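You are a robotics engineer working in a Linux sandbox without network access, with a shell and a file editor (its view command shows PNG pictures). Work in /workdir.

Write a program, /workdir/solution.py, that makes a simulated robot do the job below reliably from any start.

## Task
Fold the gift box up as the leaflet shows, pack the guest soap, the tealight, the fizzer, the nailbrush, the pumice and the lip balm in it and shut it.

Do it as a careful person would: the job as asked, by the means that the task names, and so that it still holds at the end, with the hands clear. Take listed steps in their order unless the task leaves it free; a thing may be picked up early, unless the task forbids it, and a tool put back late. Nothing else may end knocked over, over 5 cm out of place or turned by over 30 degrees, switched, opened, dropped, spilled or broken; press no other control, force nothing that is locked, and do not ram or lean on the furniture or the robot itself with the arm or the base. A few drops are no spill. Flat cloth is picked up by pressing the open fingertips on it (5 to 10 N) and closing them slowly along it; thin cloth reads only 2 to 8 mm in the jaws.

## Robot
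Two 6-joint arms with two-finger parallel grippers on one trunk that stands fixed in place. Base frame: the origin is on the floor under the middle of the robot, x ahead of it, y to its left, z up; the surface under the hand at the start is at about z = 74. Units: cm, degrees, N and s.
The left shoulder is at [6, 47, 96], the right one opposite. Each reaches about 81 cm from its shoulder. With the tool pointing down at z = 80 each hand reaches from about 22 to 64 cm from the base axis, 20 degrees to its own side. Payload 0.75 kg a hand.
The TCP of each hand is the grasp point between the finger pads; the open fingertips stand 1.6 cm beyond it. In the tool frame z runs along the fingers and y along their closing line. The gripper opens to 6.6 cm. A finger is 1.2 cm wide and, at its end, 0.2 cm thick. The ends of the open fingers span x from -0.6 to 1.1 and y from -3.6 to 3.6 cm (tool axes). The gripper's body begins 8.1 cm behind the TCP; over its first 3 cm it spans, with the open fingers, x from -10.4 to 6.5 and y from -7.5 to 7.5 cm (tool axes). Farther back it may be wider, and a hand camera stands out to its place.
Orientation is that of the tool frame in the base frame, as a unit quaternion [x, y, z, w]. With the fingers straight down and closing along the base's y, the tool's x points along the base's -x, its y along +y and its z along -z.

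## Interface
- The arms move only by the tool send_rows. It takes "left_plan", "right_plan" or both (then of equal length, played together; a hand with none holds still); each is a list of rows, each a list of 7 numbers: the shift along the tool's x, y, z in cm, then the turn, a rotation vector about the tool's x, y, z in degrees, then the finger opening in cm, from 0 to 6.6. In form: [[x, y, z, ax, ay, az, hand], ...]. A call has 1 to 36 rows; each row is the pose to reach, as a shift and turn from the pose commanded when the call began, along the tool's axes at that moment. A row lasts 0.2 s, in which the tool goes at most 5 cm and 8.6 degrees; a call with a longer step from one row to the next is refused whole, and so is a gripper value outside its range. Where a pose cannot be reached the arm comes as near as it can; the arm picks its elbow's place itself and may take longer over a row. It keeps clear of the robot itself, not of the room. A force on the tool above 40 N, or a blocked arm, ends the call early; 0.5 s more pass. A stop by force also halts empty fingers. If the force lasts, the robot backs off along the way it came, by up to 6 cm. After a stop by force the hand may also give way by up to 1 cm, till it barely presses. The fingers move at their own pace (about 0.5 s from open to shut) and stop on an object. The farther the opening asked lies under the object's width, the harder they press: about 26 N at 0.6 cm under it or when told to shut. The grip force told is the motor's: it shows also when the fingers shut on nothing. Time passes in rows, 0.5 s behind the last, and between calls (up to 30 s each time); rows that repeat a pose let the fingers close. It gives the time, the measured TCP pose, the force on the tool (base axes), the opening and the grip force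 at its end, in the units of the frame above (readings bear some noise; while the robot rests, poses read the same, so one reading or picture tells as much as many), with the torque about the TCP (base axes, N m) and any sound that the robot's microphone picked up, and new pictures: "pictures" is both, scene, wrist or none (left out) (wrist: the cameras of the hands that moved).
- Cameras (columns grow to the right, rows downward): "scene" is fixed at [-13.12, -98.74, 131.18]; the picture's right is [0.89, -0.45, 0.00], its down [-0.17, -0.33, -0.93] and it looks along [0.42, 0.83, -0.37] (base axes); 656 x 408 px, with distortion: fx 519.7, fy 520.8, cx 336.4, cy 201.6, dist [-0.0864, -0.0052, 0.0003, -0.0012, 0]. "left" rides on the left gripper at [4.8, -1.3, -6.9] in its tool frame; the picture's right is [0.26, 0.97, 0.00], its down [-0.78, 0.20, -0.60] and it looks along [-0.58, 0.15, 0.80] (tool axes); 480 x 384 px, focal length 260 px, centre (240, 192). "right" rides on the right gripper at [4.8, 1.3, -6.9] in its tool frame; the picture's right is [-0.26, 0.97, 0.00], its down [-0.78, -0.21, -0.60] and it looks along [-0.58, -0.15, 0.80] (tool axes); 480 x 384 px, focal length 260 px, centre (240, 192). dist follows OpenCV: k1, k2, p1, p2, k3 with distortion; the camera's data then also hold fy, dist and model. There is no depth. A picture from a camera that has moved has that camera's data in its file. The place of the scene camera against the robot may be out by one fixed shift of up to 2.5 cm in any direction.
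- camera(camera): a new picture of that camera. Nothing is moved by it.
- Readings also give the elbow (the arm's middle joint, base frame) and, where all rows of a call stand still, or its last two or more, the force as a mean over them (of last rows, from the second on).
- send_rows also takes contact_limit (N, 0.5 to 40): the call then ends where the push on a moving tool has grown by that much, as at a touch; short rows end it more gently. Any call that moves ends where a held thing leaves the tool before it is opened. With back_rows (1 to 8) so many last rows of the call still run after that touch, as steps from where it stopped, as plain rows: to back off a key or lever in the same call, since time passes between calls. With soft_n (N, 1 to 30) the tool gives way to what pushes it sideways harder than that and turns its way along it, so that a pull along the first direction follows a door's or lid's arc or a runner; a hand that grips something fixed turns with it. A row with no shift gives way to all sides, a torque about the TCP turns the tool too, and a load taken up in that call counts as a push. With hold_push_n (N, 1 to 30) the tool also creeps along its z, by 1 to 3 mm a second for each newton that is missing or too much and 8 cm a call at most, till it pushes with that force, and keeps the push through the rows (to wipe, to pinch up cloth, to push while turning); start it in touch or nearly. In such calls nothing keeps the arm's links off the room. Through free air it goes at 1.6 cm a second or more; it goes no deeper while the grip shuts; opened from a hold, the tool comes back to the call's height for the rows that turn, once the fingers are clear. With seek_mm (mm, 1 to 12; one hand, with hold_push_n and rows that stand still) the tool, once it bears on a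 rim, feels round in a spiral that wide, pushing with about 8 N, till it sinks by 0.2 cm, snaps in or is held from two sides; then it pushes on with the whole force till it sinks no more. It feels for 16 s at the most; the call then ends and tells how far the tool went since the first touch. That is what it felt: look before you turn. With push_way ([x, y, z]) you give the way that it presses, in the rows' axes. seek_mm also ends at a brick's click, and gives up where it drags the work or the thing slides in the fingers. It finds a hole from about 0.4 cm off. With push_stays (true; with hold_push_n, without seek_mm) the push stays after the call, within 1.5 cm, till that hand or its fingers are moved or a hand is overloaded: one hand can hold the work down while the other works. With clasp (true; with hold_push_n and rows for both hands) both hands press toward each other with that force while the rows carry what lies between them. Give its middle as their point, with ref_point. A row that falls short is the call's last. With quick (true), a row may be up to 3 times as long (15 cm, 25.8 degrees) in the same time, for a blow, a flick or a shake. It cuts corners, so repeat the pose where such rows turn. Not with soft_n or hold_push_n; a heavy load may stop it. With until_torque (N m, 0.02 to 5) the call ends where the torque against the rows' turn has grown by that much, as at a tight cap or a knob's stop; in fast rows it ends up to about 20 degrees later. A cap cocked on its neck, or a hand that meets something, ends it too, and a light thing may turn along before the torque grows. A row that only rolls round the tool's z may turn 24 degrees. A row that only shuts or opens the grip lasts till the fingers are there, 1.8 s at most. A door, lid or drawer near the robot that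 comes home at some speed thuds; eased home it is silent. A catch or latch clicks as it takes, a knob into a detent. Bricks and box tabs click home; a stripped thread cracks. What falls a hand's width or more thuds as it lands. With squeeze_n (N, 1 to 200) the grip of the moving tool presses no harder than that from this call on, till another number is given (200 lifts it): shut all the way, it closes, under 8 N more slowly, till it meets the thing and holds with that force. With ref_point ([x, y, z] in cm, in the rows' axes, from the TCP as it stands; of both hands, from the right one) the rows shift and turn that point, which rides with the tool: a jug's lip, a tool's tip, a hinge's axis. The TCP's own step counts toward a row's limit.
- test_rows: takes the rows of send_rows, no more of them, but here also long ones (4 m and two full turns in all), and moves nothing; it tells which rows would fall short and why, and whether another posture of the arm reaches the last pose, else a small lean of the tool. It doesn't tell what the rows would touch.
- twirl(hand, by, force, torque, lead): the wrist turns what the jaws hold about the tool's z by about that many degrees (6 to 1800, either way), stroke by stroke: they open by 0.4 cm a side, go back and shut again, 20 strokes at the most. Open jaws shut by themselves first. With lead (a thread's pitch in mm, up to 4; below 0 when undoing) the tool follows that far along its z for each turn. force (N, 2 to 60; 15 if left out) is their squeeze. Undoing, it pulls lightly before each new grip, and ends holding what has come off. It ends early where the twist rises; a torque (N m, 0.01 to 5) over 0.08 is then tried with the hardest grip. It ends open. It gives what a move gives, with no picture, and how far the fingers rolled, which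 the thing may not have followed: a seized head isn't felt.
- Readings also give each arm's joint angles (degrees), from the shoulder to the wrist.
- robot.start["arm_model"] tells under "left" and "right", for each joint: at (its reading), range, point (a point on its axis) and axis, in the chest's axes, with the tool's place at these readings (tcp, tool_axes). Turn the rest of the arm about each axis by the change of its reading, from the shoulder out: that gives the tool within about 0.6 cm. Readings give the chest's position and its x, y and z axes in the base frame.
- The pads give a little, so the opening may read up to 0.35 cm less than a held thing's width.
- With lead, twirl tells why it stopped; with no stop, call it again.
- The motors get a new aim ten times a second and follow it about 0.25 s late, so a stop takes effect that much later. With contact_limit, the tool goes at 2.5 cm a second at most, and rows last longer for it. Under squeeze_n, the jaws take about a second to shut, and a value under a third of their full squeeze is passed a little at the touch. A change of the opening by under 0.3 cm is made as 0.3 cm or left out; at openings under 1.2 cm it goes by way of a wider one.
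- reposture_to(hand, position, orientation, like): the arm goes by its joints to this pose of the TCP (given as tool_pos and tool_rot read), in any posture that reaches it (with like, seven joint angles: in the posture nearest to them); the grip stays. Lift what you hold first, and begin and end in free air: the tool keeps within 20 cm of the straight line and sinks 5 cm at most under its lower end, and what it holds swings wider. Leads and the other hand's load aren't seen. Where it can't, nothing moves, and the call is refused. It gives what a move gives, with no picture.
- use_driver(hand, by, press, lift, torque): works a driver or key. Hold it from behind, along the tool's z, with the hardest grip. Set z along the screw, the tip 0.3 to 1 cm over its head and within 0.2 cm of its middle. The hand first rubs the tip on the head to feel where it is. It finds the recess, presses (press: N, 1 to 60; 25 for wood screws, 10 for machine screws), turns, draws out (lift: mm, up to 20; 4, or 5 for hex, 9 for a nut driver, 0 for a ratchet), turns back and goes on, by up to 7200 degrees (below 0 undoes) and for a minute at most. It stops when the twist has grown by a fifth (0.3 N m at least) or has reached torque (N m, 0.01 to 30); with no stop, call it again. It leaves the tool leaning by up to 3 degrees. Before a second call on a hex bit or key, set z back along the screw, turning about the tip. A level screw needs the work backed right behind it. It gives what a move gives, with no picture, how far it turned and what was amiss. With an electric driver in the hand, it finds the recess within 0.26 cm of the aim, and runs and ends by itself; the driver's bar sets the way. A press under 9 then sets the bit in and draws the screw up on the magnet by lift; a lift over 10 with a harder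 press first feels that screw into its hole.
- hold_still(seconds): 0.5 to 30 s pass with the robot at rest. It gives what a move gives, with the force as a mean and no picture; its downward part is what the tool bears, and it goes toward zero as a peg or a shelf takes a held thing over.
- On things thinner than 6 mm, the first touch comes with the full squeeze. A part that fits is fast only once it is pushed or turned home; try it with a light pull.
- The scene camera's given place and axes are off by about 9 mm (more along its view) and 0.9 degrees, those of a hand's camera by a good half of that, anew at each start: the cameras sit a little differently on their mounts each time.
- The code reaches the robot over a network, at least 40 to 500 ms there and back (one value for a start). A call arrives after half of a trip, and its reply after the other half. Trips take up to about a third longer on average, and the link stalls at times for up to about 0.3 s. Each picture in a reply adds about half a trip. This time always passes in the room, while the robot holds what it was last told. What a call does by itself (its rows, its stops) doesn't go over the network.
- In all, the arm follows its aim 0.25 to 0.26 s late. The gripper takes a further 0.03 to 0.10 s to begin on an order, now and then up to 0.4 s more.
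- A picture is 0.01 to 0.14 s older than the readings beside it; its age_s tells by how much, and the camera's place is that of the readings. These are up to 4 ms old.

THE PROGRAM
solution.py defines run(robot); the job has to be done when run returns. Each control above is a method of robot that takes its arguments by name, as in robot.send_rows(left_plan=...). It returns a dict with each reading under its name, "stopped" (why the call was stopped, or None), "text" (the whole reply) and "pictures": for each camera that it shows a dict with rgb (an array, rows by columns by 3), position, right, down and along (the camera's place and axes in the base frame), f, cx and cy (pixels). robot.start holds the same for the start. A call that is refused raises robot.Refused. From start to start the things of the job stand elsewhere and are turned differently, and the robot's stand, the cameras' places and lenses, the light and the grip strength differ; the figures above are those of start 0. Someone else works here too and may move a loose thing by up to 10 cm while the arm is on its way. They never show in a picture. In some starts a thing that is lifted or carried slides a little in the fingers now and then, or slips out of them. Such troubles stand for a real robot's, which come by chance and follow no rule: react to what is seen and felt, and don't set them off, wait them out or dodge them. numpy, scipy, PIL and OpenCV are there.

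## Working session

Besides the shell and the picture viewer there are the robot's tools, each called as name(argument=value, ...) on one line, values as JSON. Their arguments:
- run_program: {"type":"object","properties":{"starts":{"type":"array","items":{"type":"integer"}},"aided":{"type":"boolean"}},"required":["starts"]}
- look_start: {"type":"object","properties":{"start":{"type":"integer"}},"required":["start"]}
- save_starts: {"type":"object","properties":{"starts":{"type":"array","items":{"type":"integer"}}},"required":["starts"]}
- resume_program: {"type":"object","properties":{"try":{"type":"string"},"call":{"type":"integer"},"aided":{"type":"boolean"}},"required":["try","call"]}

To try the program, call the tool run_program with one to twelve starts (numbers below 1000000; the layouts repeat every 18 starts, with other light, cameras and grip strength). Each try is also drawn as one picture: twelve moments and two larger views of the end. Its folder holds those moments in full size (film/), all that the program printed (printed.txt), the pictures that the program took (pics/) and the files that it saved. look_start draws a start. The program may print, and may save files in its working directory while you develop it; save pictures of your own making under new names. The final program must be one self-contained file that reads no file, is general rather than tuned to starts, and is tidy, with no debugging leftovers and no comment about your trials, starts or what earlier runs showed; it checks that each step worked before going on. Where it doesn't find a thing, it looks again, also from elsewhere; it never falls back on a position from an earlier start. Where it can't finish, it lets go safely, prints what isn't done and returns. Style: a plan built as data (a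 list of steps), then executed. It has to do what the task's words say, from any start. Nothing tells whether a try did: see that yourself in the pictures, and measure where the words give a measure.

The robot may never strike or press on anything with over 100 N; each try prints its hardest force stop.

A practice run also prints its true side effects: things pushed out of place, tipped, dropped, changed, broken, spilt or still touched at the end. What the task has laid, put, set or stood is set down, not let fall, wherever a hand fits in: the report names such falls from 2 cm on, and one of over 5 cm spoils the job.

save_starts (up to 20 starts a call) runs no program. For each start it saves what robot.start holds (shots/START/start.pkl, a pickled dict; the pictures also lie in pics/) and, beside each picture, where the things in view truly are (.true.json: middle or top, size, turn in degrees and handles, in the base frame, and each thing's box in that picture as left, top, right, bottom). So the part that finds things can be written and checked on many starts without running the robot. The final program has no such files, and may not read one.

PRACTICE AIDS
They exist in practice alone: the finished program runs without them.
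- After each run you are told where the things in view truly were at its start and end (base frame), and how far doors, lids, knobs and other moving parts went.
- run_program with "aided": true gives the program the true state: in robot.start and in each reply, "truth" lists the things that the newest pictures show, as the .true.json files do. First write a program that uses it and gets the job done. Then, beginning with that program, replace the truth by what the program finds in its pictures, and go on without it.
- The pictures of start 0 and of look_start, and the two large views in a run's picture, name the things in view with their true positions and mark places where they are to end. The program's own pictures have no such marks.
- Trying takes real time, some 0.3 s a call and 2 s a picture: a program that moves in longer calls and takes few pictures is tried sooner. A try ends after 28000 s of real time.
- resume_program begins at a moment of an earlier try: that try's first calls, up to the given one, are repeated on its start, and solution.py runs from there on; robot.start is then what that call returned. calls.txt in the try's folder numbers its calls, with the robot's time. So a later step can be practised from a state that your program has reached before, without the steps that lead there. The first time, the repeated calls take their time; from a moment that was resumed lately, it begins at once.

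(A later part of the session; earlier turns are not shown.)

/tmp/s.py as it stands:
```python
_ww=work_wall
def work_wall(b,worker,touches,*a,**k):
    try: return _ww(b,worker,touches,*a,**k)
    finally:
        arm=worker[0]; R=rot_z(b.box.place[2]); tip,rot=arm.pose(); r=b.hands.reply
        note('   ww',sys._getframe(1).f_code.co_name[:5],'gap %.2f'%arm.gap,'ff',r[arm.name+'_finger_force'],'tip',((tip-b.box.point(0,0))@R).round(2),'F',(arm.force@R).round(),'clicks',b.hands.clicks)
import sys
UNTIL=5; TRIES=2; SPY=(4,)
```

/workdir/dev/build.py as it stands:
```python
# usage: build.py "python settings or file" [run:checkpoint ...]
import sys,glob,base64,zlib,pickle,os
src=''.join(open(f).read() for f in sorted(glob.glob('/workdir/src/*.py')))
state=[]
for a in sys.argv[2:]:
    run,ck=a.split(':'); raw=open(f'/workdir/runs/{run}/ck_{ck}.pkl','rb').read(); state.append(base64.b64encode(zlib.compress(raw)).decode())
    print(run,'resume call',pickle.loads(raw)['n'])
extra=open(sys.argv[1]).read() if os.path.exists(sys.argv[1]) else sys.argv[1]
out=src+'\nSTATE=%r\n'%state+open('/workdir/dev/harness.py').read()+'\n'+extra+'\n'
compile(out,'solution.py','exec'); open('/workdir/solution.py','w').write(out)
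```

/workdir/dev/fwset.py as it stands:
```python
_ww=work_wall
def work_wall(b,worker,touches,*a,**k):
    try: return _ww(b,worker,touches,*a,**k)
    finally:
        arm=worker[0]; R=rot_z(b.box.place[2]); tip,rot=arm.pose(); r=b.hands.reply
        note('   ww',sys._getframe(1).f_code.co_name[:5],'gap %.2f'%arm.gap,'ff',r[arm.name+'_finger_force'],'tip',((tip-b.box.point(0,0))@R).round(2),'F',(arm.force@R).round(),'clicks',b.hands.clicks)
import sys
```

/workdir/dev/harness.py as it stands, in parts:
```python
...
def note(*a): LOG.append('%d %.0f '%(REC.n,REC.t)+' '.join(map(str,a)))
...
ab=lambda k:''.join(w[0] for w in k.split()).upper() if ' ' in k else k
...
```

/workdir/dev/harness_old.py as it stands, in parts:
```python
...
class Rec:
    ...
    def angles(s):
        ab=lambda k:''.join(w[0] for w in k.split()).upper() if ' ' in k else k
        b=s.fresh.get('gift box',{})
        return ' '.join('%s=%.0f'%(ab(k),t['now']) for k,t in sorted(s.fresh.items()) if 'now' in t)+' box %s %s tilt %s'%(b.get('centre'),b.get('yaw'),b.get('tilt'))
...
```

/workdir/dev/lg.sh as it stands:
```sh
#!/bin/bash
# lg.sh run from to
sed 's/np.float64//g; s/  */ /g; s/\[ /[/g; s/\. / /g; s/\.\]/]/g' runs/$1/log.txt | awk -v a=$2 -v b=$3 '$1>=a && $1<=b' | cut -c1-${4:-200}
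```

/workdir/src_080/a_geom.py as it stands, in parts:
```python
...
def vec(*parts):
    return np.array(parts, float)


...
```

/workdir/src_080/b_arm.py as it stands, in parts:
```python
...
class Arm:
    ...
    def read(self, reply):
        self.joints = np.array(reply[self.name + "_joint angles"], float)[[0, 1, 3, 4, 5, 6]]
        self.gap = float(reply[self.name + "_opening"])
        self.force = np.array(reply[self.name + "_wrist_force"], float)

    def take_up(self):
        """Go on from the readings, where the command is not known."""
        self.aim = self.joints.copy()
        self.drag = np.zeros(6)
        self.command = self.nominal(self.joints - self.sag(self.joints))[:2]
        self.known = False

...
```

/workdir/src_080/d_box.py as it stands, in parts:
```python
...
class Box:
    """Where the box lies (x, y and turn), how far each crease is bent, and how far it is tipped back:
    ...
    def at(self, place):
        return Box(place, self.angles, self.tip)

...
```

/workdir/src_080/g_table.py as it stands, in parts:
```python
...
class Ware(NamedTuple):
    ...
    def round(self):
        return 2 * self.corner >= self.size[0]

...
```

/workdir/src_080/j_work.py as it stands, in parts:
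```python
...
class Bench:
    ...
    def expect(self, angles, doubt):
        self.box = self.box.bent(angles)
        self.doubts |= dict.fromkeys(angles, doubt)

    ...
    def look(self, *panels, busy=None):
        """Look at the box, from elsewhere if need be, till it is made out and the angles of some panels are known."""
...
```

```bash
cd /workdir; for s in 157 133; do echo == $s; n=$(grep "== step 4" runs/082_start$s/log.txt | cut -d' ' -f1); grep "charted\|shift\|##" runs/082_start$s/log.txt | cut -c1-130; dev/lg.sh 082_start$s $n 999 150 | awk '/prepared/{p++} p>=2' | grep -v miss | sed 's/box \[[^]]*\]//; s/ r \[.*//' | tail -48; done; grep -n "reposture\|camera" runs/081_start157/calls.txt | head -40; sed -n '165,200p' runs/081_start157/calls.txt | tr '\n' ';'; sed -n '/^class Arm/,$p' src/b_arm.py
```

```text
== 157
19 48 charted [ 48.05   3.17 159.69] off [ 0.15 -0.23 -0.31] edge 30.600000000000012 leaflet [88.25  9.28 83.36] {'tea': [43.0, 32
63 131 shift [ 48.3   3.5 159.8] 0 -> [ 38.5   0.  160. ]
105 230 shift [ 38.4  -0.3 162.5] 0 -> [ 40.   0. 180.]
159 378 shift [ 40.8   1.4 177.4] 0 -> [ 40.   0. 180.]
178 424 spy RFE=98 WT=42  l [0.5 -6.8 5.7] F[6 -9 7]
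178 424 ww roll_ gap 4.95 ff 0.1 tip [0.41 -6.71 5.71] F [6 -9 7] clicks 0
179 425 spy WT=55  l [0.5 -6.5 5.1] F[6 -9 5]
179 425 ww roll_ gap 5.25 ff 0.0 tip [0.4 -6.42 5.14] F [6 -9 5] clicks 0
180 426 spy WT=61  l [0.5 -6.4 4.9] F[5 -6 7]
180 426 ww roll_ gap 5.28 ff 0.2 tip [0.4 -6.28 4.86] F [5 -6 7] clicks 0
181 427 spy LS=88 RFE=97 WT=82  l [0.5 -6.3 4 ] F[8 -8 6]
181 427 ww roll_ gap 4.97 ff 0.2 tip [0.4 -6.18 4.04] F [8 -8 6] clicks 0
182 428 spy LS=89 WT=83  l [0.5 -6.3 3.9] F[6 -7 7]
182 428 ww roll_ gap 4.97 ff 1.0 tip [0.39 -6.13 3.88] F [6 -7 7] clicks 0
183 430 spy IW=13 LS=90 RFE=91 WT=98  l [0.5 -5.7 3.5] F[6 -9 6]
183 430 ww roll_ gap 4.15 ff 0.5 tip [0.36 -5.53 3.51] F [6 -9 6] clicks 0
184 431 spy  l [0.4 -5.7 3.5] F[6 -10 6]
184 431 ww roll_ gap 4.15 ff 0.6 tip [0.33 -5.57 3.5 ] F [6 -10 6] clicks 0
185 433 spy IW=25  l [0.3 -5.7 3 ] F[7 -15 9]
185 433 ww roll_ gap 4.12 ff 6.0 tip [0.22 -5.52 2.97] F [7 -15 9] clicks 0
186 434 spy RFE=90  l [0.4 -5.6 2.9] F[7 -15 10]
186 434 ww roll_ gap 4.10 ff 4.5 tip [0.31 -5.49 2.88] F [7 -15 10] clicks 0
187 435 spy IW=42  l [0.3 -5.9 1.7] F[1 -4 10]
187 435 ww roll_ gap 3.70 ff 4.5 tip [0.17 -5.74 1.74] F [1 -4 10] clicks 0
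188 436 spy IW=48  l [0.3 -6 0.6] F[-2 1 15]
188 436 ww roll_ gap 3.40 ff 3.0 tip [0.21 -5.84 0.59] F [-2 1 15] clicks 0
189 438 spy FW=90 IW=59  l [0.3 -6.3 0.6] F[-9 8 -2]
189 438 ww roll_ gap 2.70 ff 8.4 tip [0.2 -6.21 0.56] F [-9 8 -2] clicks 0
190 439 spy FW=89 IW=76 WT=87  l [0.3 -6.6 0.6] F[-6 5 -5]
190 439 ww roll_ gap 2.20 ff 15.0 tip [0.2 -6.49 0.6 ] F [-6 5 -5] clicks 0
191 440 spy IW=100 WT=73  l [0.3 -7 0.6] F[-8 7 -4]
191 440 ww roll_ gap 1.48 ff 11.5 tip [0.21 -6.88 0.61] F [-8 7 -4] clicks 0
192 442 spy FW=90 IW=109 WT=71  l [0.3 -7.3 0.6] F[-8 11 -6]
192 442 ww pinch gap 0.85 ff 12.0 tip [0.21 -7.12 0.61] F [-8 11 -6] clicks 0
193 444 spy WT=70  l [0.3 -7.5 2 ] F[-0 1 -8]
193 444 ww click gap 1.60 ff 0.5 tip [0.18 -7.37 2.03] F [-0 1 -8] clicks 0
194 446 spy WT=71  l [0.4 -7.2 2.1] F[-3 4 -2]
194 446 ww click gap 0.88 ff 11.0 tip [0.3 -7.18 2.11] F [-3 4 -2] clicks 0
195 448 !! ['heard: click, click']
195 448 spy IW=100 WT=80  l [0.4 -7.2 2 ] F[6 -6 13]
195 448 ww click gap 0.88 ff 10.6 tip [0.29 -7.21 1.98] F [6 -6 13] clicks 2
196 449 spy  l [0.3 -7.2 2 ] F[8 -7 0]
196 449 ww click gap 0.88 ff 11.5 tip [0.23 -7.18 2.03] F [8 -7 0] clicks 2
197 450 spy IW=99  l [-0 -7.1 2.1] F[1 -1 -3]
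197 450 ww click gap 2.38 ff 0.0 tip [-0.15 -7.06 2.1 ] F [1 -1 -3] clicks 2
198 452 spy  l [0.1 -7.3 8.1] F[-0 -0 -5]
198 452 ww click gap 6.60 ff 0.1 tip [-0.05 -7.27 8.08] F [-0 -0 -5] clicks 2
199 454 spy  l [2.2 -6.8 15.8] F[14 -10 -0]
199 454 glance l* #51 [(0.77)] err [-0.1 0.1 0.4] | BAD WT 90/80 IW 89/99
200 457 spy  l [-0.5 -30.7 34.3] F[-8 4 4]
201 459 spy  l [-0.5 -30.8 34.2] F[-8 4 4]
202 462 spy  l [-0.5 -30.8 34.2] F[-7 4 3]
== 133
19 51 charted [  43.18  -10.11 -168.27] off [0.28 0.09 0.73] edge 23.000000000000007 leaflet [82.96  1.1  83.36] {'tea': [28.2, 14
19 51 shift [  43.2  -10.1 -168.3] 0.0 -> [  43.    -5.  -168.3]
61 146 shift [  44.2   -5.2 -168.1] 0 -> [ 38.5  -5.  210. ]
140 336 shift [ 40.   -5.5 199.4] 0 -> [ 43.  -5. 190.]
180 446 shift [ 43.7  -4.4 189.4] 0 -> [ 41.5   0.  180. ]
198 487 spy LFE=93 WT=58  l [0.8 -6.5 5 ] F[7 -10 6]
198 487 ww roll_ gap 5.21 ff 0.1 tip [0.6 -6.47 5 ] F [7 -10 6] clicks 0
199 488 spy LS=87 WT=60  l [0.8 -6.5 4.8] F[7 -8 7]
199 488 ww roll_ gap 5.21 ff 0.0 tip [0.57 -6.44 4.83] F [7 -8 7] clicks 0
200 489 spy IW=11 LS=89 WT=83  l [0.7 -6.3 4 ] F[7 -9 5]
200 489 ww roll_ gap 4.92 ff 0.8 tip [0.47 -6.21 3.96] F [7 -9 5] clicks 0
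201 491 spy WT=87  l [0.7 -6.1 3.8] F[8 -7 7]
201 491 ww roll_ gap 4.92 ff 0.0 tip [0.46 -6.09 3.78] F [8 -7 7] clicks 0
202 493 spy IW=14 LS=90 RFE=90 WT=98  l [0.6 -5.6 3.3] F[-1 -2 6]
202 493 ww roll_ gap 4.16 ff 4.0 tip [0.41 -5.6 3.34] F [-1 -2 6] clicks 0
203 494 spy  l [0.6 -5.7 3.3] F[-1 -1 8]
203 494 ww roll_ gap 4.16 ff 3.3 tip [0.39 -5.62 3.34] F [-1 -1 8] clicks 0
204 495 spy IW=25 WT=99  l [0.5 -5.6 2.9] F[8 -16 11]
204 495 ww roll_ gap 4.19 ff 3.0 tip [0.34 -5.58 2.86] F [8 -16 11] clicks 0
205 496 spy IW=40 WT=98  l [0.4 -5.8 1.9] F[0 -5 12]
205 496 ww roll_ gap 3.70 ff 5.1 tip [0.17 -5.79 1.88] F [0 -5 12] clicks 0
206 498 spy IW=50  l [0.4 -6.1 0.5] F[-3 1 14]
206 498 ww roll_ gap 3.33 ff 4.5 tip [0.2 -6.01 0.53] F [-3 1 14] clicks 0
207 500 spy FW=90 IW=60 WT=97  l [0.4 -6.4 0.6] F[-7 6 0]
207 500 ww roll_ gap 2.64 ff 9.0 tip [0.18 -6.33 0.62] F [-7 6 0] clicks 0
208 502 spy FW=89 IW=83 WT=83  l [0.4 -6.7 0.5] F[-7 7 -1]
208 502 ww roll_ gap 2.01 ff 13.7 tip [0.16 -6.7 0.54] F [-7 7 -1] clicks 0
209 503 spy IW=102 WT=71  l [0.4 -7 0.5] F[-8 8 -3]
209 503 ww roll_ gap 1.39 ff 11.6 tip [0.18 -6.97 0.54] F [-8 8 -3] clicks 0
210 505 spy FW=90 IW=110 WT=70  l [0.3 -7.2 0.6] F[-7 10 -3]
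210 505 ww pinch gap 0.82 ff 25.6 tip [0.12 -7.17 0.64] F [-8 10 -3] clicks 0
211 507 spy IW=108  l [0.4 -7.4 2 ] F[-2 3 -5]
211 507 ww click gap 1.62 ff 0.1 tip [0.24 -7.35 2 ] F [-2 3 -5] clicks 0
212 510 spy IW=109 WT=69  l [0.4 -7.3 2.1] F[-7 9 -2]
212 510 ww click gap 0.92 ff 10.4 tip [0.17 -7.27 2.09] F [-7 9 -2] clicks 0
213 511 spy  l [0.4 -7.3 2 ] F[-1 2 12]
213 511 ww click gap 0.92 ff 10.1 tip [0.16 -7.26 2.05] F [-1 2 12] clicks 0
214 513 spy IW=102 WT=78  l [0.4 -7.3 2 ] F[-1 1 17]
214 513 ww click gap 0.86 ff 20.0 tip [0.16 -7.25 1.96] F [-1 1 17] clicks 0
215 514 !! ['heard: click, click']
215 514 spy IW=100 WT=81  l [0.3 -7.4 2 ] F[6 -5 23]
215 514 ww click gap 0.86 ff 20.3 tip [0.09 -7.32 1.96] F [6 -5 23] clicks 2
216 516 spy  l [0.4 -7.3 2 ] F[8 -9 0]
216 516 ww click gap 0.86 ff 21.1 tip [0.18 -7.28 1.96] F [8 -9 0] clicks 2
217 517 spy IW=99 WT=80  l [0.1 -7 2 ] F[-1 2 -3]
217 517 ww click gap 2.44 ff 0.0 tip [-0.12 -7.02 2.02] F [-1 2 -3] clicks 2
218 520 spy  l [0.2 -7.2 7.9] F[-1 0 -5]
218 520 ww click gap 6.60 ff 0.1 tip [0.04 -7.27 7.94] F [-1 0 -5] clicks 2
219 521 spy  l [3.1 -7.2 16.3] F[13 -9 -1]
219 521 glance l* #52 [(0.81)] err [-0 0.1 -0.4] | BAD WT 90/80 IW 89/99
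220 524 spy  l [1.5 -31.4 34.2] F[-8 5 4]
221 526 spy  l [1.5 -31.4 34.2] F[-7 5 5]
222 529 spy  l [1.6 -31.4 34.2] F[-8 3 3]
1:1 1.0 s reposture_to
2:2 1.8 s reposture_to
206:206 454.1 s reposture_to
208:208 457.0 s reposture_to
258:258 546.7 s reposture_to
260:260 549.6 s reposture_to
313:313 652.9 s reposture_to
315:315 655.8 s reposture_to
348:348 739.5 s reposture_to
350:350 742.6 s reposture_to
383:383 824.1 s reposture_to
385:385 827.2 s reposture_to
434:434 919.6 s reposture_to
436:436 922.5 s reposture_to
498:498 1083.3 s reposture_to
500:500 1086.5 s reposture_to
546:546 1174.1 s reposture_to
548:548 1176.8 s reposture_to
165 377.0 s send_rows;166 378.0 s send_rows;167 379.3 s send_rows;168 381.0 s send_rows;169 382.0 s send_rows;170 383.9 s send_rows;171 385.2 s send_rows;172 386.6 s send_rows;173 387.8 s send_rows;174 388.8 s send_rows;175 389.7 s send_rows;176 391.5 s send_rows;177 395.1 s send_rows;178 398.4 s send_rows;179 402.2 s send_rows;180 406.0 s send_rows;181 410.6 s send_rows;182 414.5 s send_rows;183 416.1 s send_rows;184 417.6 s send_rows;185 420.0 s send_rows;186 421.6 s send_rows;187 423.0 s send_rows;188 424.3 s send_rows;189 425.5 s send_rows;190 426.9 s send_rows;191 429.2 s send_rows;192 430.8 s send_rows;193 432.2 s send_rows;194 433.6 s send_rows;195 434.8 s send_rows;196 436.1 s send_rows;197 438.1 s send_rows;198 439.7 s send_rows;199 441.0 s send_rows;200 442.4 s send_rows;class Arm:
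    """An arm's kinematics, its calibration and what it was last told. Poses are those of the fingertips."""

    def __init__(self, name, reply):
        self.name = name
        self.sign = 1 if name == "right" else -1
        self.shoulder = vec(6, -47 * self.sign, 96)
        self.calibration = np.zeros(len(CALIBRATION_SPREAD))
        self.opening = WIDE_OPEN
        self.steady = False
        self.read(reply)
        self.take_up()

    def read(self, reply):
        self.joints = np.array(reply[self.name + "_joint angles"], float)[[0, 1, 3, 4, 5, 6]]
        self.gap = float(reply[self.name + "_opening"])
        self.force = np.array(reply[self.name + "_wrist_force"], float)

    def take_up(self):
        """Go on from the readings, where the command is not known."""
        self.aim = self.joints.copy()
        self.drag = np.zeros(6)
        self.command = self.nominal(self.joints - self.sag(self.joints))[:2]
        self.known = False

    def nominal(self, q):
        """TCP, tool axes, elbow and wrist of the ideal arm."""
        upper = rot_z(self.sign * q[0]) @ rot_y(q[1])
        elbow = self.shoulder + upper @ UPPER_ARM
        fore = upper @ rot_y(q[2])
        wrist = elbow + FOREARM * fore[:, 2]
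        rot = fore @ rot_z(self.sign * q[3]) @ rot_y(q[4]) @ rot_z(self.sign * q[5])
        return wrist + WRIST_TO_TCP * rot[:, 2], rot, elbow, wrist

    def pose(self, q=None, calibration=None):
        """Where the fingertips truly are at these readings."""
        c = self.calibration if calibration is None else calibration
        tcp, rot, _, _ = self.nominal((self.joints if q is None else q) + c[:6])
        tilt = turn((c[9], c[10], 0))
        return self.shoulder + c[6:9] + tilt @ (tcp + rot @ TIP - self.shoulder), tilt @ rot

    @property
    def goal(self):
        return self.pose(self.aim)

    def mount(self, calibration=None):
        """The camera's place and axes, from the fingertips."""
        c = self.calibration if calibration is None else calibration
        s = self.sign
        axes = np.array([[-0.2565 * s, -0.775, -0.5775], [0.9665, -0.2058 * s, -0.1531 * s], [0, -0.5975, 0.8019]])
        return vec(4.8, 1.3 * s, -6.9) - TIP + c[11:14], turn(c[14:17]) @ axes

    def camera(self, q, calibration=None):
        tip, rot = self.pose(q, calibration)
        place, axes = self.mount(calibration)
        return tip + rot @ place, rot @ axes

    def reach(self, tips, rots):
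        """The readings at which the fingertips have these poses, and how far inside its range each lies."""
        c = self.calibration
        tilt = turn((c[9], c[10], 0))
        rots = tilt.T @ np.asarray(rots)
        wrist = (np.asarray(tips) - self.shoulder - c[6:9]) @ tilt - rots @ (TIP + WRIST_TO_TCP * UP)
        upper = np.linalg.norm(UPPER_ARM)
        crank = np.arctan2(UPPER_ARM[0], UPPER_ARM[2])
        stretch = (np.sum(wrist ** 2, -1) - upper ** 2 - FOREARM ** 2) / (2 * upper * FOREARM)
        bend = np.arccos(np.clip(stretch, -1, 1))
        azimuth = np.arctan2(wrist[..., 1], wrist[..., 0])
        rise = (np.arctan2(np.hypot(wrist[..., 0], wrist[..., 1]), wrist[..., 2])
                - np.arctan2(FOREARM * np.sin(bend), upper + FOREARM * np.cos(bend)))
        ca, sa, cp, sp = np.cos(azimuth), np.sin(azimuth), np.cos(rise + bend), np.sin(rise + bend)
        fore = np.stack([np.stack([ca * cp, sa * cp, -sp], -1), np.stack([-sa, ca, 0 * ca], -1),
                         np.stack([ca * sp, sa * sp, cp], -1)], -2)
        m = fore @ rots
        q = np.degrees(np.stack([self.sign * azimuth, rise - crank, bend + crank,
                                 self.sign * np.arctan2(m[..., 1, 2], m[..., 0, 2]),
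                                 np.arccos(np.clip(m[..., 2, 2], -1, 1)),
                                 self.sign * np.arctan2(m[..., 2, 1], -m[..., 2, 0])], -1)) - c[:6]
        margin = np.minimum(q - JOINT_RANGE[:, 0], JOINT_RANGE[:, 1] - q).min(-1)
        return q, margin - 100 * np.maximum(stretch - 1, 0)

    def sag(self, q):
        """How far the weight of the arm turns each joint past its command."""
        _, rot, elbow, wrist = self.nominal(q)
        base = rot_z(self.sign * q[0])
        fore = base @ rot_y(q[1] + q[2])
        hand = 9 * rot[:, 2]

        def moment(axis, lever):
            return lever[0] * axis[1] - lever[1] * axis[0]

        beyond_elbow = 1.3 * (wrist - elbow) + 0.9 * hand
        return JOINT_SAG * vec(0, moment(base[:, 1], 2.1 * (elbow - self.shoulder) + beyond_elbow) / 100,
                               moment(base[:, 1], beyond_elbow) / 50,
                               self.sign * moment(fore[:, 2], hand) / 9,
                               moment((fore @ rot_z(self.sign * q[3]))[:, 1], hand) / 9, 0)

    def pressing(self, tip, rot, force):
        """The pose to aim at so that the soft arm bears on what it touches here with this force."""
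        q = self.reach(tip, rot)[0]
        return self.pose(q + self.give(q) @ force)

    def give(self, q):
        """How far each joint yields to a newton along each axis at the fingertips."""
        levers = np.array([self.pose(q + step)[0] for step in 0.01 * np.eye(6)]) - self.pose(q)[0]
        return JOINT_GIVE[:, None] * levers / np.radians(0.01) / 100

    def softness(self):
        """How far the fingertips now yield to a newton along each axis."""
        return np.column_stack([self.pose(self.joints + step)[0] - self.pose()[0] for step in self.give(self.joints).T])

    def order(self, q):
        """Aim at these readings: the command makes up for sag and for friction the way each joint turns."""
        if not self.steady:
            self.drag = np.clip(self.drag + (q - self.aim) / (0.3 * JOINT_FRICTION), -1, 1)
        self.aim = q
        self.command = self.nominal(q - self.sag(q) + JOINT_FRICTION * self.drag)[:2]
        return self.command
```

```bash
cd /workdir; paste <(head -70 runs/081_start157/calls.txt) <(head -70 runs/082_start157/calls.txt) | awk 'NR%6==0'; ls runs/081_start157/pics | grep -v png | head -5; cat runs/081_start157/pics/196_left.json; cmp runs/081_start157/pics/012_left.png runs/082_start157/pics/012_left.png; sed -n '140,212p' runs/081_start157/calls.txt | awk '{printf "%s:%s%s ", $1,$2,($4=="send_rows"?"":$4)}'; ls runs/082_start157
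```

```text
6 16.1 s send_rows	6 16.5 s send_rows
12 34.1 s send_rows	12 33.8 s send_rows
18 46.9 s send_rows	18 46.8 s send_rows
24 61.5 s send_rows	24 61.5 s send_rows
30 81.5 s send_rows	30 81.2 s send_rows
36 99.9 s send_rows	36 97.6 s send_rows
42 104.6 s send_rows	42 106.7 s send_rows
48 109.8 s send_rows	48 111.5 s send_rows
54 114.5 s send_rows	54 116.1 s send_rows
60 130.8 s send_rows	60 123.9 s send_rows
66 144.8 s send_rows	66 140.7 s send_rows
000_left.json
000_right.json
000_scene.json
003_left.json
003_right.json
{"position": [35.81, 24.53, 87.11], "right": [-0.2826, 0.7211, -0.6325], "down": [0.7197, 0.5954, 0.3573], "along": [0.6343, -0.3543, -0.6872], "f": 259.9, "cx": 240.0, "cy": 192.0, "age_s": 0.083}runs/081_start157/pics/012_left.png runs/082_start157/pics/012_left.png differ: byte 46, line 3
140:309.2 141:310.0 142:313.4 143:315.9 144:318.6 145:325.6 146:328.8 147:331.3 148:334.3 149:341.3 150:344.5 151:346.4 152:348.3 153:350.4 154:353.0 155:355.4 156:357.3 157:358.7 158:359.5 159:362.4 160:369.8 161:372.1 162:373.5 163:374.7 164:375.6 165:377.0 166:378.0 167:379.3 168:381.0 169:382.0 170:383.9 171:385.2 172:386.6 173:387.8 174:388.8 175:389.7 176:391.5 177:395.1 178:398.4 179:402.2 180:406.0 181:410.6 182:414.5 183:416.1 184:417.6 185:420.0 186:421.6 187:423.0 188:424.3 189:425.5 190:426.9 191:429.2 192:430.8 193:432.2 194:433.6 195:434.8 196:436.1 197:438.1 198:439.7 199:441.0 200:442.4 201:443.6 202:444.9 203:447.3 204:449.9 205:453.3 206:454.1reposture_to 207:456.3 208:457.0reposture_to 209:459.6 210:461.9 211:464.4 212:467.3 calls.txt
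ck_0.pkl
ck_1.pkl
ck_2.pkl
ck_3.pkl
ck_4.pkl
ck_5.pkl
film
film.png
log.pkl
log.txt
pics
printed.txt
solution.py
views.pkl
```

```bash
cd /workdir; cat > dev/res157.py <<'E'
_begin=begin
def begin(robot):
    b,st=_begin(robot)
    for a in b.hands.arms: a.read(robot.start); a.take_up(); a.opening=a.gap; a.steady=False
    b.holder=None; b.depth=dict.fromkeys(b.hands.arms,0.0)
    b.box=b.box.at(vec(43.6,5.5,172)+OFF); b.expect({"front wall":52,"wall top":28,"inner wall":70},30)
    b.look("front wall","inner wall")
    return b,st
E
(cat dev/fwset.py dev/res157.py; echo "UNTIL=5; TRIES=2; SPY=(4,)") > /tmp/s.py; python dev/build.py /tmp/s.py 082_start157:4
```

```text
082_start157 resume call 140
```

resume_program(try="runs/081_start157", call=261, aided=true)

```text
start 157: the program crashed; ended at 563 s after 6 calls; force stops 0; side effects: none; picture: runs/083_start157/film.png
truly, at the start (base frame, cm): gift box middle [47.9, 3.4, 74.1], turned 160.0 degrees; guest soap middle [40.4, 25.6, 74.9], turned -45.0 degrees; gift box inside top [47.8, 3.2, 74.3], turned 160.0 degrees; tealight middle [42.7, 32.4, 74.8], turned 81.0 degrees; fizzer middle [59.2, 23.1, 74.9], turned 1.0 degrees; nailbrush middle [66.3, -44.6, 74.9], turned 17.0 degrees; pumice middle [68.4, -20.2, 74.9], turned 47.0 degrees; lip balm middle [66.2, -36.1, 74.9], turned 142.0 degrees; gift box right lid wing middle [31.4, -11.2, 74.1], turned to 0.0 degrees (shut 90.0, open 0.0); gift box lid middle [41.3, -14.5, 74.1], turned to -0.0 degrees (shut 90.0, open 0.0); gift box right back ear middle [33.7, -1.8, 74.1], turned to 0.0 degrees (shut 90.0, open 0.0); gift box lid flap middle [38.3, -22.8, 74.1], turned to 0.0 degrees (shut 90.0, open 0.0); gift box back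 wall middle [44.5, -5.8, 74.1], turned to -0.0 degrees (shut 90.0, open 0.0); gift box right side middle [37.1, 7.3, 74.1], turned to 0.0 degrees (shut 90.0, open 0.0); gift box left lid wing middle [51.1, -18.4, 74.1], turned to 0.0 degrees (shut 90.0, open 0.0); gift box right front ear middle [40.5, 16.7, 74.1], turned to -0.0 degrees (shut 90.0, open 0.0)
truly, at the end (base frame, cm): gift box middle [41.3, 1.8, 74.2], turned -180.0 degrees; guest soap middle [40.5, 25.5, 74.9], turned -44.0 degrees; gift box inside top [41.3, 1.7, 74.3], turned -180.0 degrees; tealight middle [42.7, 32.4, 74.8], turned 81.0 degrees; fizzer middle [59.2, 23.1, 74.9], turned 1.0 degrees; nailbrush middle [66.3, -44.6, 74.9], turned 17.0 degrees; pumice middle [68.4, -20.2, 74.9], turned 47.0 degrees; lip balm middle [66.2, -36.1, 74.9], turned 142.0 degrees; gift box wall top middle [41.3, 12.2, 78.2], turned to 29.6 degrees (shut 90.0, open 0.0); gift box inner wall middle [41.3, 10.2, 79.6], turned to 69.9 degrees (shut 90.0, open 0.0); gift box left front ear middle [47.6, 9.1, 76.5], turned to 87.0 degrees (shut 90.0, open 0.0); gift box front wall middle [41.3, 10.7, 76.0], turned to 52.2 degrees (shut 90.0, open 0.0); gift box right front ear middle [35.1, 9.0, 76.5], turned to 88.2 degrees (shut 90.0, open 0.0); gift box left side middle [50.5, 1.8, 76.5], turned to 89.5 degrees (shut 90.0, open 0.0); gift box right side middle [32.2, 1.8, 76.5], turned to 90.3 degrees (shut 90.0, open 0.0); gift box left back ear middle [52.2, -7.3, 76.5], turned to -39.3 degrees (shut 90.0, open 0.0)
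truly, parts that move: gift box right lid wing turns from 90 (shut) to 0 (open) degrees: 0 at the start, 0 to 0 on the way, 0 at the end; gift box lid turns from 90 (shut) to 0 (open) degrees: -0 at the start, -0.1 to -0 on the way, -0 at the end; gift box right back ear turns from 90 (shut) to 0 (open) degrees: 0 at the start, -78.9 to 0 on the way, -43.6 at the end; gift box lid flap turns from 90 (shut) to 0 (open) degrees: 0 at the start, 0 to 0 on the way, 0 at the end; gift box back wall turns from 90 (shut) to 0 (open) degrees: -0 at the start, -0 to 0.1 on the way, 0 at the end; gift box right side turns from 90 (shut) to 0 (open) degrees: 0 at the start, 0 to 161.3 on the way, 90.3 at the end; gift box left lid wing turns from 90 (shut) to 0 (open) degrees: 0 at the start, 0 to 0.1 on the way, 0.1 at the end; gift box right front ear turns from 90 (shut) to 0 (open) degrees: -0 at the start, -78.9 to 167.4 on the way, 88.2 at the end
Traceback (most recent call last):
  File "solution.py", line 2750, in run
    t0=time.time(); b,st=begin(robot); k=-1
                         ~~~~~^^^^^^^
  File "solution.py", line 2781, in begin
    b.look("front wall","inner wall")
    ~~~~~~^^^^^^^^^^^^^^^^^^^^^^^^^^^
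  File "solution.py", line 1745, in look
    raise Failed("the box is not made out")
<run_path>.Failed: the box is not made out
```

```bash
cd /workdir; sed -i 's/vec(43.6,5.5,172)/vec(41.3,1.8,180)/' dev/res157.py; (cat dev/fwset.py dev/res157.py; echo "UNTIL=5; TRIES=2; SPY=(4,)") > /tmp/s.py; python dev/build.py /tmp/s.py 082_start157:4
```

```text
082_start157 resume call 140
```

resume_program(try="runs/081_start157", call=261, aided=true)

```text
start 157: the program crashed; ended at 563 s after 6 calls; force stops 0; side effects: none; picture: runs/084_start157/film.png
truly, at the start (base frame, cm): gift box middle [47.9, 3.4, 74.1], turned 160.0 degrees; guest soap middle [40.4, 25.6, 74.9], turned -45.0 degrees; gift box inside top [47.8, 3.2, 74.3], turned 160.0 degrees; tealight middle [42.7, 32.4, 74.8], turned 81.0 degrees; fizzer middle [59.2, 23.1, 74.9], turned 1.0 degrees; nailbrush middle [66.3, -44.6, 74.9], turned 17.0 degrees; pumice middle [68.4, -20.2, 74.9], turned 47.0 degrees; lip balm middle [66.2, -36.1, 74.9], turned 142.0 degrees; gift box right lid wing middle [31.4, -11.2, 74.1], turned to 0.0 degrees (shut 90.0, open 0.0); gift box lid middle [41.3, -14.5, 74.1], turned to -0.0 degrees (shut 90.0, open 0.0); gift box right back ear middle [33.7, -1.8, 74.1], turned to 0.0 degrees (shut 90.0, open 0.0); gift box lid flap middle [38.3, -22.8, 74.1], turned to 0.0 degrees (shut 90.0, open 0.0); gift box back wall middle [44.5, -5.8, 74.1], turned to -0.0 degrees (shut 90.0, open 0.0); gift box right side middle [37.1, 7.3, 74.1], turned to 0.0 degrees (shut 90.0, open 0.0); gift box left lid wing middle [51.1, -18.4, 74.1], turned to 0.0 degrees (shut 90.0, open 0.0); gift box right front ear middle [40.5, 16.7, 74.1], turned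 to -0.0 degrees (shut 90.0, open 0.0)
truly, at the end (base frame, cm): gift box middle [41.3, 1.8, 74.2], turned -180.0 degrees; guest soap middle [40.5, 25.5, 74.9], turned -44.0 degrees; gift box inside top [41.3, 1.7, 74.3], turned -180.0 degrees; tealight middle [42.7, 32.4, 74.8], turned 81.0 degrees; fizzer middle [59.2, 23.1, 74.9], turned 1.0 degrees; nailbrush middle [66.3, -44.6, 74.9], turned 17.0 degrees; pumice middle [68.4, -20.2, 74.9], turned 47.0 degrees; lip balm middle [66.2, -36.1, 74.9], turned 142.0 degrees; gift box inner wall middle [41.3, 10.2, 79.6], turned to 69.9 degrees (shut 90.0, open 0.0); gift box wall top middle [41.3, 12.2, 78.2], turned to 29.6 degrees (shut 90.0, open 0.0); gift box front wall middle [41.3, 10.7, 76.0], turned to 52.2 degrees (shut 90.0, open 0.0); gift box left front ear middle [47.6, 9.1, 76.5], turned to 87.0 degrees (shut 90.0, open 0.0); gift box right front ear middle [35.1, 9.0, 76.5], turned to 88.2 degrees (shut 90.0, open 0.0); gift box left side middle [50.5, 1.8, 76.5], turned to 89.5 degrees (shut 90.0, open 0.0); gift box left back ear middle [52.2, -7.3, 76.5], turned to -39.3 degrees (shut 90.0, open 0.0); gift box right side middle [32.2, 1.8, 76.5], turned to 90.3 degrees (shut 90.0, open 0.0)
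truly, parts that move: gift box right lid wing turns from 90 (shut) to 0 (open) degrees: 0 at the start, 0 to 0 on the way, 0 at the end; gift box lid turns from 90 (shut) to 0 (open) degrees: -0 at the start, -0 to -0 on the way, -0 at the end; gift box right back ear turns from 90 (shut) to 0 (open) degrees: 0 at the start, -43.6 to 0 on the way, -43.6 at the end; gift box lid flap turns from 90 (shut) to 0 (open) degrees: 0 at the start, 0 to 0 on the way, 0 at the end; gift box back wall turns from 90 (shut) to 0 (open) degrees: -0 at the start, -0 to -0 on the way, 0 at the end; gift box right side turns from 90 (shut) to 0 (open) degrees: 0 at the start, 0 to 90.3 on the way, 90.3 at the end; gift box left lid wing turns from 90 (shut) to 0 (open) degrees: 0 at the start, 0 to 0.1 on the way, 0.1 at the end; gift box right front ear turns from 90 (shut) to 0 (open) degrees: -0 at the start, -0 to 88.2 on the way, 88.2 at the end
Traceback (most recent call last):
  File "solution.py", line 2750, in run
    t0=time.time(); b,st=begin(robot); k=-1
                         ~~~~~^^^^^^^
  File "solution.py", line 2781, in begin
    b.look("front wall","inner wall")
    ~~~~~~^^^^^^^^^^^^^^^^^^^^^^^^^^^
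  File "solution.py", line 1745, in look
    raise Failed("the box is not made out")
<run_path>.Failed: the box is not made out
```

```bash
cd /workdir; dev/lg.sh 084_start157 0 999 170 | grep -v miss | sed 's/box \[[^]]*\]//; s/ r \[.*//; s/ l \[.*//' | awk '/spy/{$1="";$2="";$3=""; s=$0; next} {print $0 " |" s; s=""}' | cut -d' ' -f1,3- | head -70
```

```text
sed: can't read runs/084_start157/log.txt: No such file or directory
```

```bash
cd /workdir; cat > dev/res157.py <<'E'
_begin=begin
def begin(robot):
    b,st=_begin(robot)
    for a in b.hands.arms: a.read(robot.start); a.take_up(); a.opening=a.gap; a.steady=False
    b.holder=None; b.depth=dict.fromkeys(b.hands.arms,0.0)
    note('ck',b.box.place,{ab(k):round(v) for k,v in b.box.angles.items() if v},b.doubts)
    b.box=Box(vec(41.3,1.8,180)+OFF,{"front wall":52,"wall top":30,"inner wall":70,"left side":89.5,"right side":90,"left front ear":87,"right front ear":88,"left back ear":-39,"right back ear":-43})
    b.doubts|={k:3.0 for k,v in b.box.angles.items() if v}
    try: b.look("front wall","inner wall")
    except Failed as e: note('LOOK',e)
    return b,st
E
(cat dev/fwset.py dev/res157.py; echo "UNTIL=5; TRIES=2; SPY=(4,)") > /tmp/s.py; python dev/build.py /tmp/s.py 082_start157:4
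```

```text
082_start157 resume call 140
```

resume_program(try="runs/081_start157", call=261, aided=true)

```text
start 157: the program ran to its end; ended at 758 s after 102 calls; force stops 0; side effects: none; picture: runs/085_start157/film.png
truly, at the start (base frame, cm): gift box middle [47.9, 3.4, 74.1], turned 160.0 degrees; guest soap middle [40.4, 25.6, 74.9], turned -45.0 degrees; gift box inside top [47.8, 3.2, 74.3], turned 160.0 degrees; tealight middle [42.7, 32.4, 74.8], turned 81.0 degrees; fizzer middle [59.2, 23.1, 74.9], turned 1.0 degrees; nailbrush middle [66.3, -44.6, 74.9], turned 17.0 degrees; pumice middle [68.4, -20.2, 74.9], turned 47.0 degrees; lip balm middle [66.2, -36.1, 74.9], turned 142.0 degrees; gift box right lid wing middle [31.4, -11.2, 74.1], turned to 0.0 degrees (shut 90.0, open 0.0); gift box lid middle [41.3, -14.5, 74.1], turned to -0.0 degrees (shut 90.0, open 0.0); gift box right back ear middle [33.7, -1.8, 74.1], turned to 0.0 degrees (shut 90.0, open 0.0); gift box lid flap middle [38.3, -22.8, 74.1], turned to 0.0 degrees (shut 90.0, open 0.0); gift box back wall middle [44.5, -5.8, 74.1], turned to -0.0 degrees (shut 90.0, open 0.0); gift box right side middle [37.1, 7.3, 74.1], turned to 0.0 degrees (shut 90.0, open 0.0); gift box left lid wing middle [51.1, -18.4, 74.1], turned to 0.0 degrees (shut 90.0, open 0.0); gift box right front ear middle [40.5, 16.7, 74.1], turned to -0.0 degrees (shut 90.0, open 0.0)
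truly, at the end (base frame, cm): gift box middle [41.5, 3.3, 74.2], turned 178.0 degrees; guest soap middle [40.5, 25.5, 74.9], turned -44.0 degrees; gift box inside top [41.5, 3.1, 74.3], turned 178.0 degrees; tealight middle [42.7, 32.4, 74.8], turned 81.0 degrees; fizzer middle [59.2, 23.1, 74.9], turned 1.0 degrees; nailbrush middle [66.3, -44.6, 74.9], turned 17.0 degrees; pumice middle [68.4, -20.2, 74.9], turned 47.0 degrees; lip balm middle [66.2, -36.1, 74.9], turned 142.0 degrees; gift box wall top middle [41.8, 13.6, 78.2], turned to 29.5 degrees (shut 90.0, open 0.0); gift box inner wall middle [41.8, 11.5, 79.3], turned to 80.2 degrees (shut 90.0, open 0.0); gift box lid flap middle [40.7, -24.5, 74.2], turned to 0.0 degrees (shut 90.0, open 0.0); gift box front wall middle [41.8, 12.2, 76.0], turned to 52.2 degrees (shut 90.0, open 0.0); gift box lid middle [41.0, -15.7, 74.1], turned to 0.0 degrees (shut 90.0, open 0.0); gift box right front ear middle [35.6, 10.6, 76.4], turned to 88.6 degrees (shut 90.0, open 0.0); gift box left front ear middle [47.9, 10.3, 76.4], turned to 88.2 degrees (shut 90.0, open 0.0); gift box left lid wing middle [51.5, -16.3, 74.2], turned to 0.0 degrees (shut 90.0, open 0.0)
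truly, parts that move: gift box right lid wing turns from 90 (shut) to 0 (open) degrees: 0 at the start, 0 to 0 on the way, 0 at the end; gift box lid turns from 90 (shut) to 0 (open) degrees: -0 at the start, -0 to -0 on the way, 0 at the end; gift box right back ear turns from 90 (shut) to 0 (open) degrees: 0 at the start, -43.6 to 0 on the way, -43.5 at the end; gift box lid flap turns from 90 (shut) to 0 (open) degrees: 0 at the start, 0 to 0 on the way, 0 at the end; gift box back wall turns from 90 (shut) to 0 (open) degrees: -0 at the start, -0 to 0.1 on the way, -0 at the end; gift box right side turns from 90 (shut) to 0 (open) degrees: 0 at the start, 0 to 91.9 on the way, 91.9 at the end; gift box left lid wing turns from 90 (shut) to 0 (open) degrees: 0 at the start, 0 to 0.1 on the way, 0 at the end; gift box right front ear turns from 90 (shut) to 0 (open) degrees: -0 at the start, -0 to 90 on the way, 88.6 at the end
185 roll the front wall over and lock it: the tabs do not click in.
236 roll the front wall over and lock it: the tabs do not click in.
reached step 4, call 242, t 758, real 474
```

```bash
cd /workdir; cat > dev/fwl.sh <<'E'
dev/lg.sh $1 ${2:-0} ${3:-999} 190 | grep -v miss | sed 's/box \[[^]]*\]//; s/ r \[.*//; s/ l \[.*//' | awk '$3=="spy"{$1="";$2="";$3=""; s=s $0; next} {print $0 " |" s; s=""}' | cut -d' ' -f1,3- | sed 's/  */ /g'
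E
chmod +x dev/fwl.sh; dev/fwl.sh 085_start157 | head -64
```

```text
140 ck [40.69 1.07 177.5 ] {'RS': 92, 'LS': 89, 'RFE': 89, 'LFE': 80, 'RBE': -43, 'LBE': -35} {'base': 0.0, 'front wall': 0.0, 'wall top': 0.0, 'inner wall': 0.0, 'right tab': 0.0, 'left |
142 glance l* #0 [(0.86)] err [0 0.2 0.4] | FW=52 IW=70 LFE=87 LS=90 RBE=-44 RFE=88 RS=90 WT=30 |
142 == step 4 roll the front wall over and lock it |
145 glance r #1 [(0.79)] err [-0 0.1 0.3] | | 
150 glance l #2 [(0.93)] err [0.1 0.2 -0.2] | | LBE=-39 
150 prepared left q [28 21 112 60 37 -15] hold [42 51 87 60 33 130] |
151 ww roll_ gap 6.60 ff 0.0 tip [-0.46 -5.64 5.05] F [7 -8 4] clicks 0 | FW=78 LS=89 RFE=89
152 ww roll_ gap 5.28 ff 0.7 tip [-0.12 -6.7 5.07] F [0 -2 -7] clicks 0 | FW=69
153 ww roll_ gap 4.95 ff 0.6 tip [-0.21 -6.24 4.28] F [8 -9 3] clicks 0 | FW=73 IW=75 WT=33
154 ww roll_ gap 4.35 ff 9.9 tip [-0.26 -6.23 3.62] F [7 -13 2] clicks 0 | FW=75 IW=97 WT=24
155 ww roll_ gap 4.35 ff 9.6 tip [-0.2 -6.23 3.61] F [6 -13 4] clicks 0 | FW=76
156 ww roll_ gap 4.15 ff 5.0 tip [-0.26 -5.77 2.97] F [7 -13 5] clicks 0 | FW=85 IW=99 WT=28
157 ww roll_ gap 4.08 ff 3.0 tip [-0.18 -5.68 2.7 ] F [5 -12 4] clicks 0 | FW=87 IW=98 WT=31
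158 ww roll_ gap 3.65 ff 2.2 tip [-0.08 -5.84 1.6 ] F [-1 -4 5] clicks 0 | IW=100 WT=38
159 ww roll_ gap 3.38 ff 3.5 tip [0.04 -6.01 0.6 ] F [1 -4 15] clicks 0 | FW=84 IW=97 WT=42
160 ww roll_ gap 3.17 ff 20.0 tip [0.07 -6.01 0.56] F [-10 9 -1] clicks 0 | FW=85 IW=109 WT=30
161 ww roll_ gap 3.12 ff 23.4 tip [0.1 -6.02 0.54] F [-13 13 -6] clicks 0 | IW=114 WT=25
162 ww roll_ gap 3.10 ff 23.5 tip [0.27 -6.16 0.54] F [-13 15 -7] clicks 0 | FW=86 IW=116 WT=23
163 ww pinch gap 3.10 ff 23.2 tip [0.33 -6.27 0.58] F [-8 15 -8] clicks 0 | IW=118 WT=22
164 ww pinch gap 2.75 ff 24.0 tip [0.68 -6.82 0.55] F [11 -9 1] clicks 0 | FW=88 IW=124 LS=90 WT=23
165 ww pinch gap 0.85 ff 21.7 tip [0.24 -7.7 0.51] F [12 -12 4] clicks 0 | FW=91 IW=121 RFE=90 RS=91 WT=58
166 ww click gap 1.52 ff 3.2 tip [0.23 -7.42 1.62] F [1 -1 -9] clicks 0 | FW=90 IW=116 RBE=-43 WT=55
167 ww click gap 0.85 ff 15.3 tip [0.07 -7.57 1.71] F [-6 4 -2] clicks 0 | FW=91 IW=120 WT=59
168 ww click gap 0.85 ff 14.6 tip [0.07 -7.59 1.62] F [-3 1 14] clicks 0 | IW=119 WT=60
169 ww click gap 0.85 ff 15.1 tip [0.06 -7.58 1.58] F [-0 -3 16] clicks 0 | WT=61
170 ww click gap 0.85 ff 15.3 tip [0.08 -7.59 1.18] F [-0 -1 17] clicks 0 | IW=118
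171 ww click gap 0.85 ff 15.0 tip [0.12 -7.6 1.18] F [5 -7 -1] clicks 0 | 
172 ww click gap 1.65 ff 2.3 tip [0.18 -7.23 1.81] F [-3 2 -8] clicks 0 | FW=89 IW=113 WT=55
173 ww click gap 0.85 ff 19.2 tip [0.12 -7.49 1.8 ] F [-2 -0 -8] clicks 0 | FW=91 IW=120 WT=59
174 ww click gap 0.85 ff 18.9 tip [0.08 -7.48 1.81] F [1 -3 13] clicks 0 | WT=60
175 ww click gap 0.85 ff 18.4 tip [0.1 -7.5 1.76] F [1 -2 18] clicks 0 | IW=119
176 ww click gap 0.85 ff 18.9 tip [0.06 -7.45 1.72] F [0 -2 22] clicks 0 | WT=61
177 ww click gap 0.85 ff 18.9 tip [0.04 -7.52 1.67] F [3 -5 -4] clicks 0 | 
178 ww click gap 1.52 ff 2.1 tip [-0.03 -7.22 2.13] F [1 -1 -7] clicks 0 | FW=90 IW=114 WT=54
179 ww click gap 0.82 ff 24.8 tip [-0.11 -7.45 2.13] F [-5 3 0] clicks 0 | FW=91 IW=121 WT=59
180 ww click gap 0.82 ff 25.1 tip [-0.1 -7.46 2.13] F [-0 -1 16] clicks 0 | IW=120 WT=60
181 ww click gap 0.82 ff 24.8 tip [-0.1 -7.46 2.13] F [3 -5 22] clicks 0 | IW=119
182 ww click gap 0.82 ff 25.0 tip [-0.12 -7.43 2.13] F [-1 1 26] clicks 0 | WT=61
183 ww click gap 0.82 ff 24.8 tip [-0.11 -7.45 2.13] F [1 -2 1] clicks 0 | 
184 ww click gap 2.45 ff 0.3 tip [-0.15 -6.88 2.19] F [1 -2 -1] clicks 0 | FW=88 IW=103 WT=54
185 ww click gap 6.60 ff 0.0 tip [0.18 -6.98 7.88] F [-2 2 -6] clicks 0 | FW=52 IW=74 RFE=88 WT=30
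185 ## Trying to roll the front wall over and lock it: the tabs do not click in. |
190 glance l* #3 [(0.83)] FW=52~2 WT=89~4 IW=19~4 err [0 0.1 -0.3] | BAD WT 89/30 IW 19/74 | 
192 glance r #4 [(0.72)] WT=85~3 IW=19~3 err [-0 0.5 0.5] | BAD WT 85/30 IW 19/74 | 
197 glance l #5 [(0.94)] err [0.3 0.3 -1.5] | BAD WT 84/30 IW 19/74 | 
197 prepared left q [27 22 111 59 39 -17] hold [43 51 86 59 33 132] |
198 ww roll_ gap 6.60 ff 0.0 tip [-0.21 -5.67 5.18] F [8 -7 3] clicks 0 | FW=76 RFE=89
199 ww roll_ gap 5.20 ff 0.0 tip [-0.04 -6.7 4.97] F [-0 -2 -7] clicks 0 | FW=69
200 ww roll_ gap 4.92 ff 1.1 tip [-0.05 -6.29 4.35] F [8 -8 3] clicks 0 | FW=72 IW=76 WT=31
201 ww roll_ gap 4.38 ff 10.1 tip [-0.18 -6.06 3.78] F [8 -12 4] clicks 0 | FW=78 IW=98 WT=20
202 ww roll_ gap 4.12 ff 4.4 tip [-0.22 -5.68 2.93] F [6 -12 2] clicks 0 | FW=86 IW=101 RFE=90 WT=27
203 ww roll_ gap 4.20 ff 6.4 tip [-0.16 -5.42 2.88] F [1 -7 6] clicks 0 | FW=89 IW=98
204 !! stopped in row 3 (left hand): the held thing left the tool; the commanded pose is now the [] |
205 ww roll_ gap 3.77 ff 4.7 tip [-0.01 -5.68 1.51] F [0 -8 3] clicks 0 | FW=84 IW=96 RFE=89 WT=40 FW=86 IW=94 WT=39
206 ww roll_ gap 3.38 ff 2.3 tip [0.13 -5.89 0.55] F [1 -6 17] clicks 0 | FW=84 IW=98
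207 ww roll_ gap 3.20 ff 20.6 tip [0.17 -5.96 0.51] F [-8 6 1] clicks 0 | FW=85 IW=109 WT=29
208 ww roll_ gap 3.17 ff 20.0 tip [0.16 -5.93 0.58] F [-9 9 -1] clicks 0 | IW=111 WT=27
209 ww roll_ gap 3.15 ff 24.7 tip [0.17 -5.96 0.54] F [-11 12 -4] clicks 0 | IW=115 WT=23
210 ww pinch gap 3.12 ff 23.6 tip [0.26 -6.04 0.55] F [-12 15 -6] clicks 0 | IW=117 WT=21
211 ww pinch gap 3.08 ff 23.8 tip [0.68 -6.64 0.6 ] F [9 -4 3] clicks 0 | FW=86 IW=126 WT=12
212 ww pinch gap 3.00 ff 24.7 tip [0.69 -6.79 0.51] F [9 -5 3] clicks 0 | RFE=90
213 ww pinch gap 3.00 ff 21.3 tip [0.52 -6.86 0.52] F [8 -5 2] clicks 0 | FW=87 WT=13
214 ww pinch gap 3.00 ff 21.2 tip [0.47 -6.93 0.57] F [7 -5 2] clicks 0 | LS=91
215 ww pinch gap 2.10 ff 25.3 tip [0.18 -7.56 0.61] F [6 -4 4] clicks 0 | FW=90 IW=132 WT=26
```

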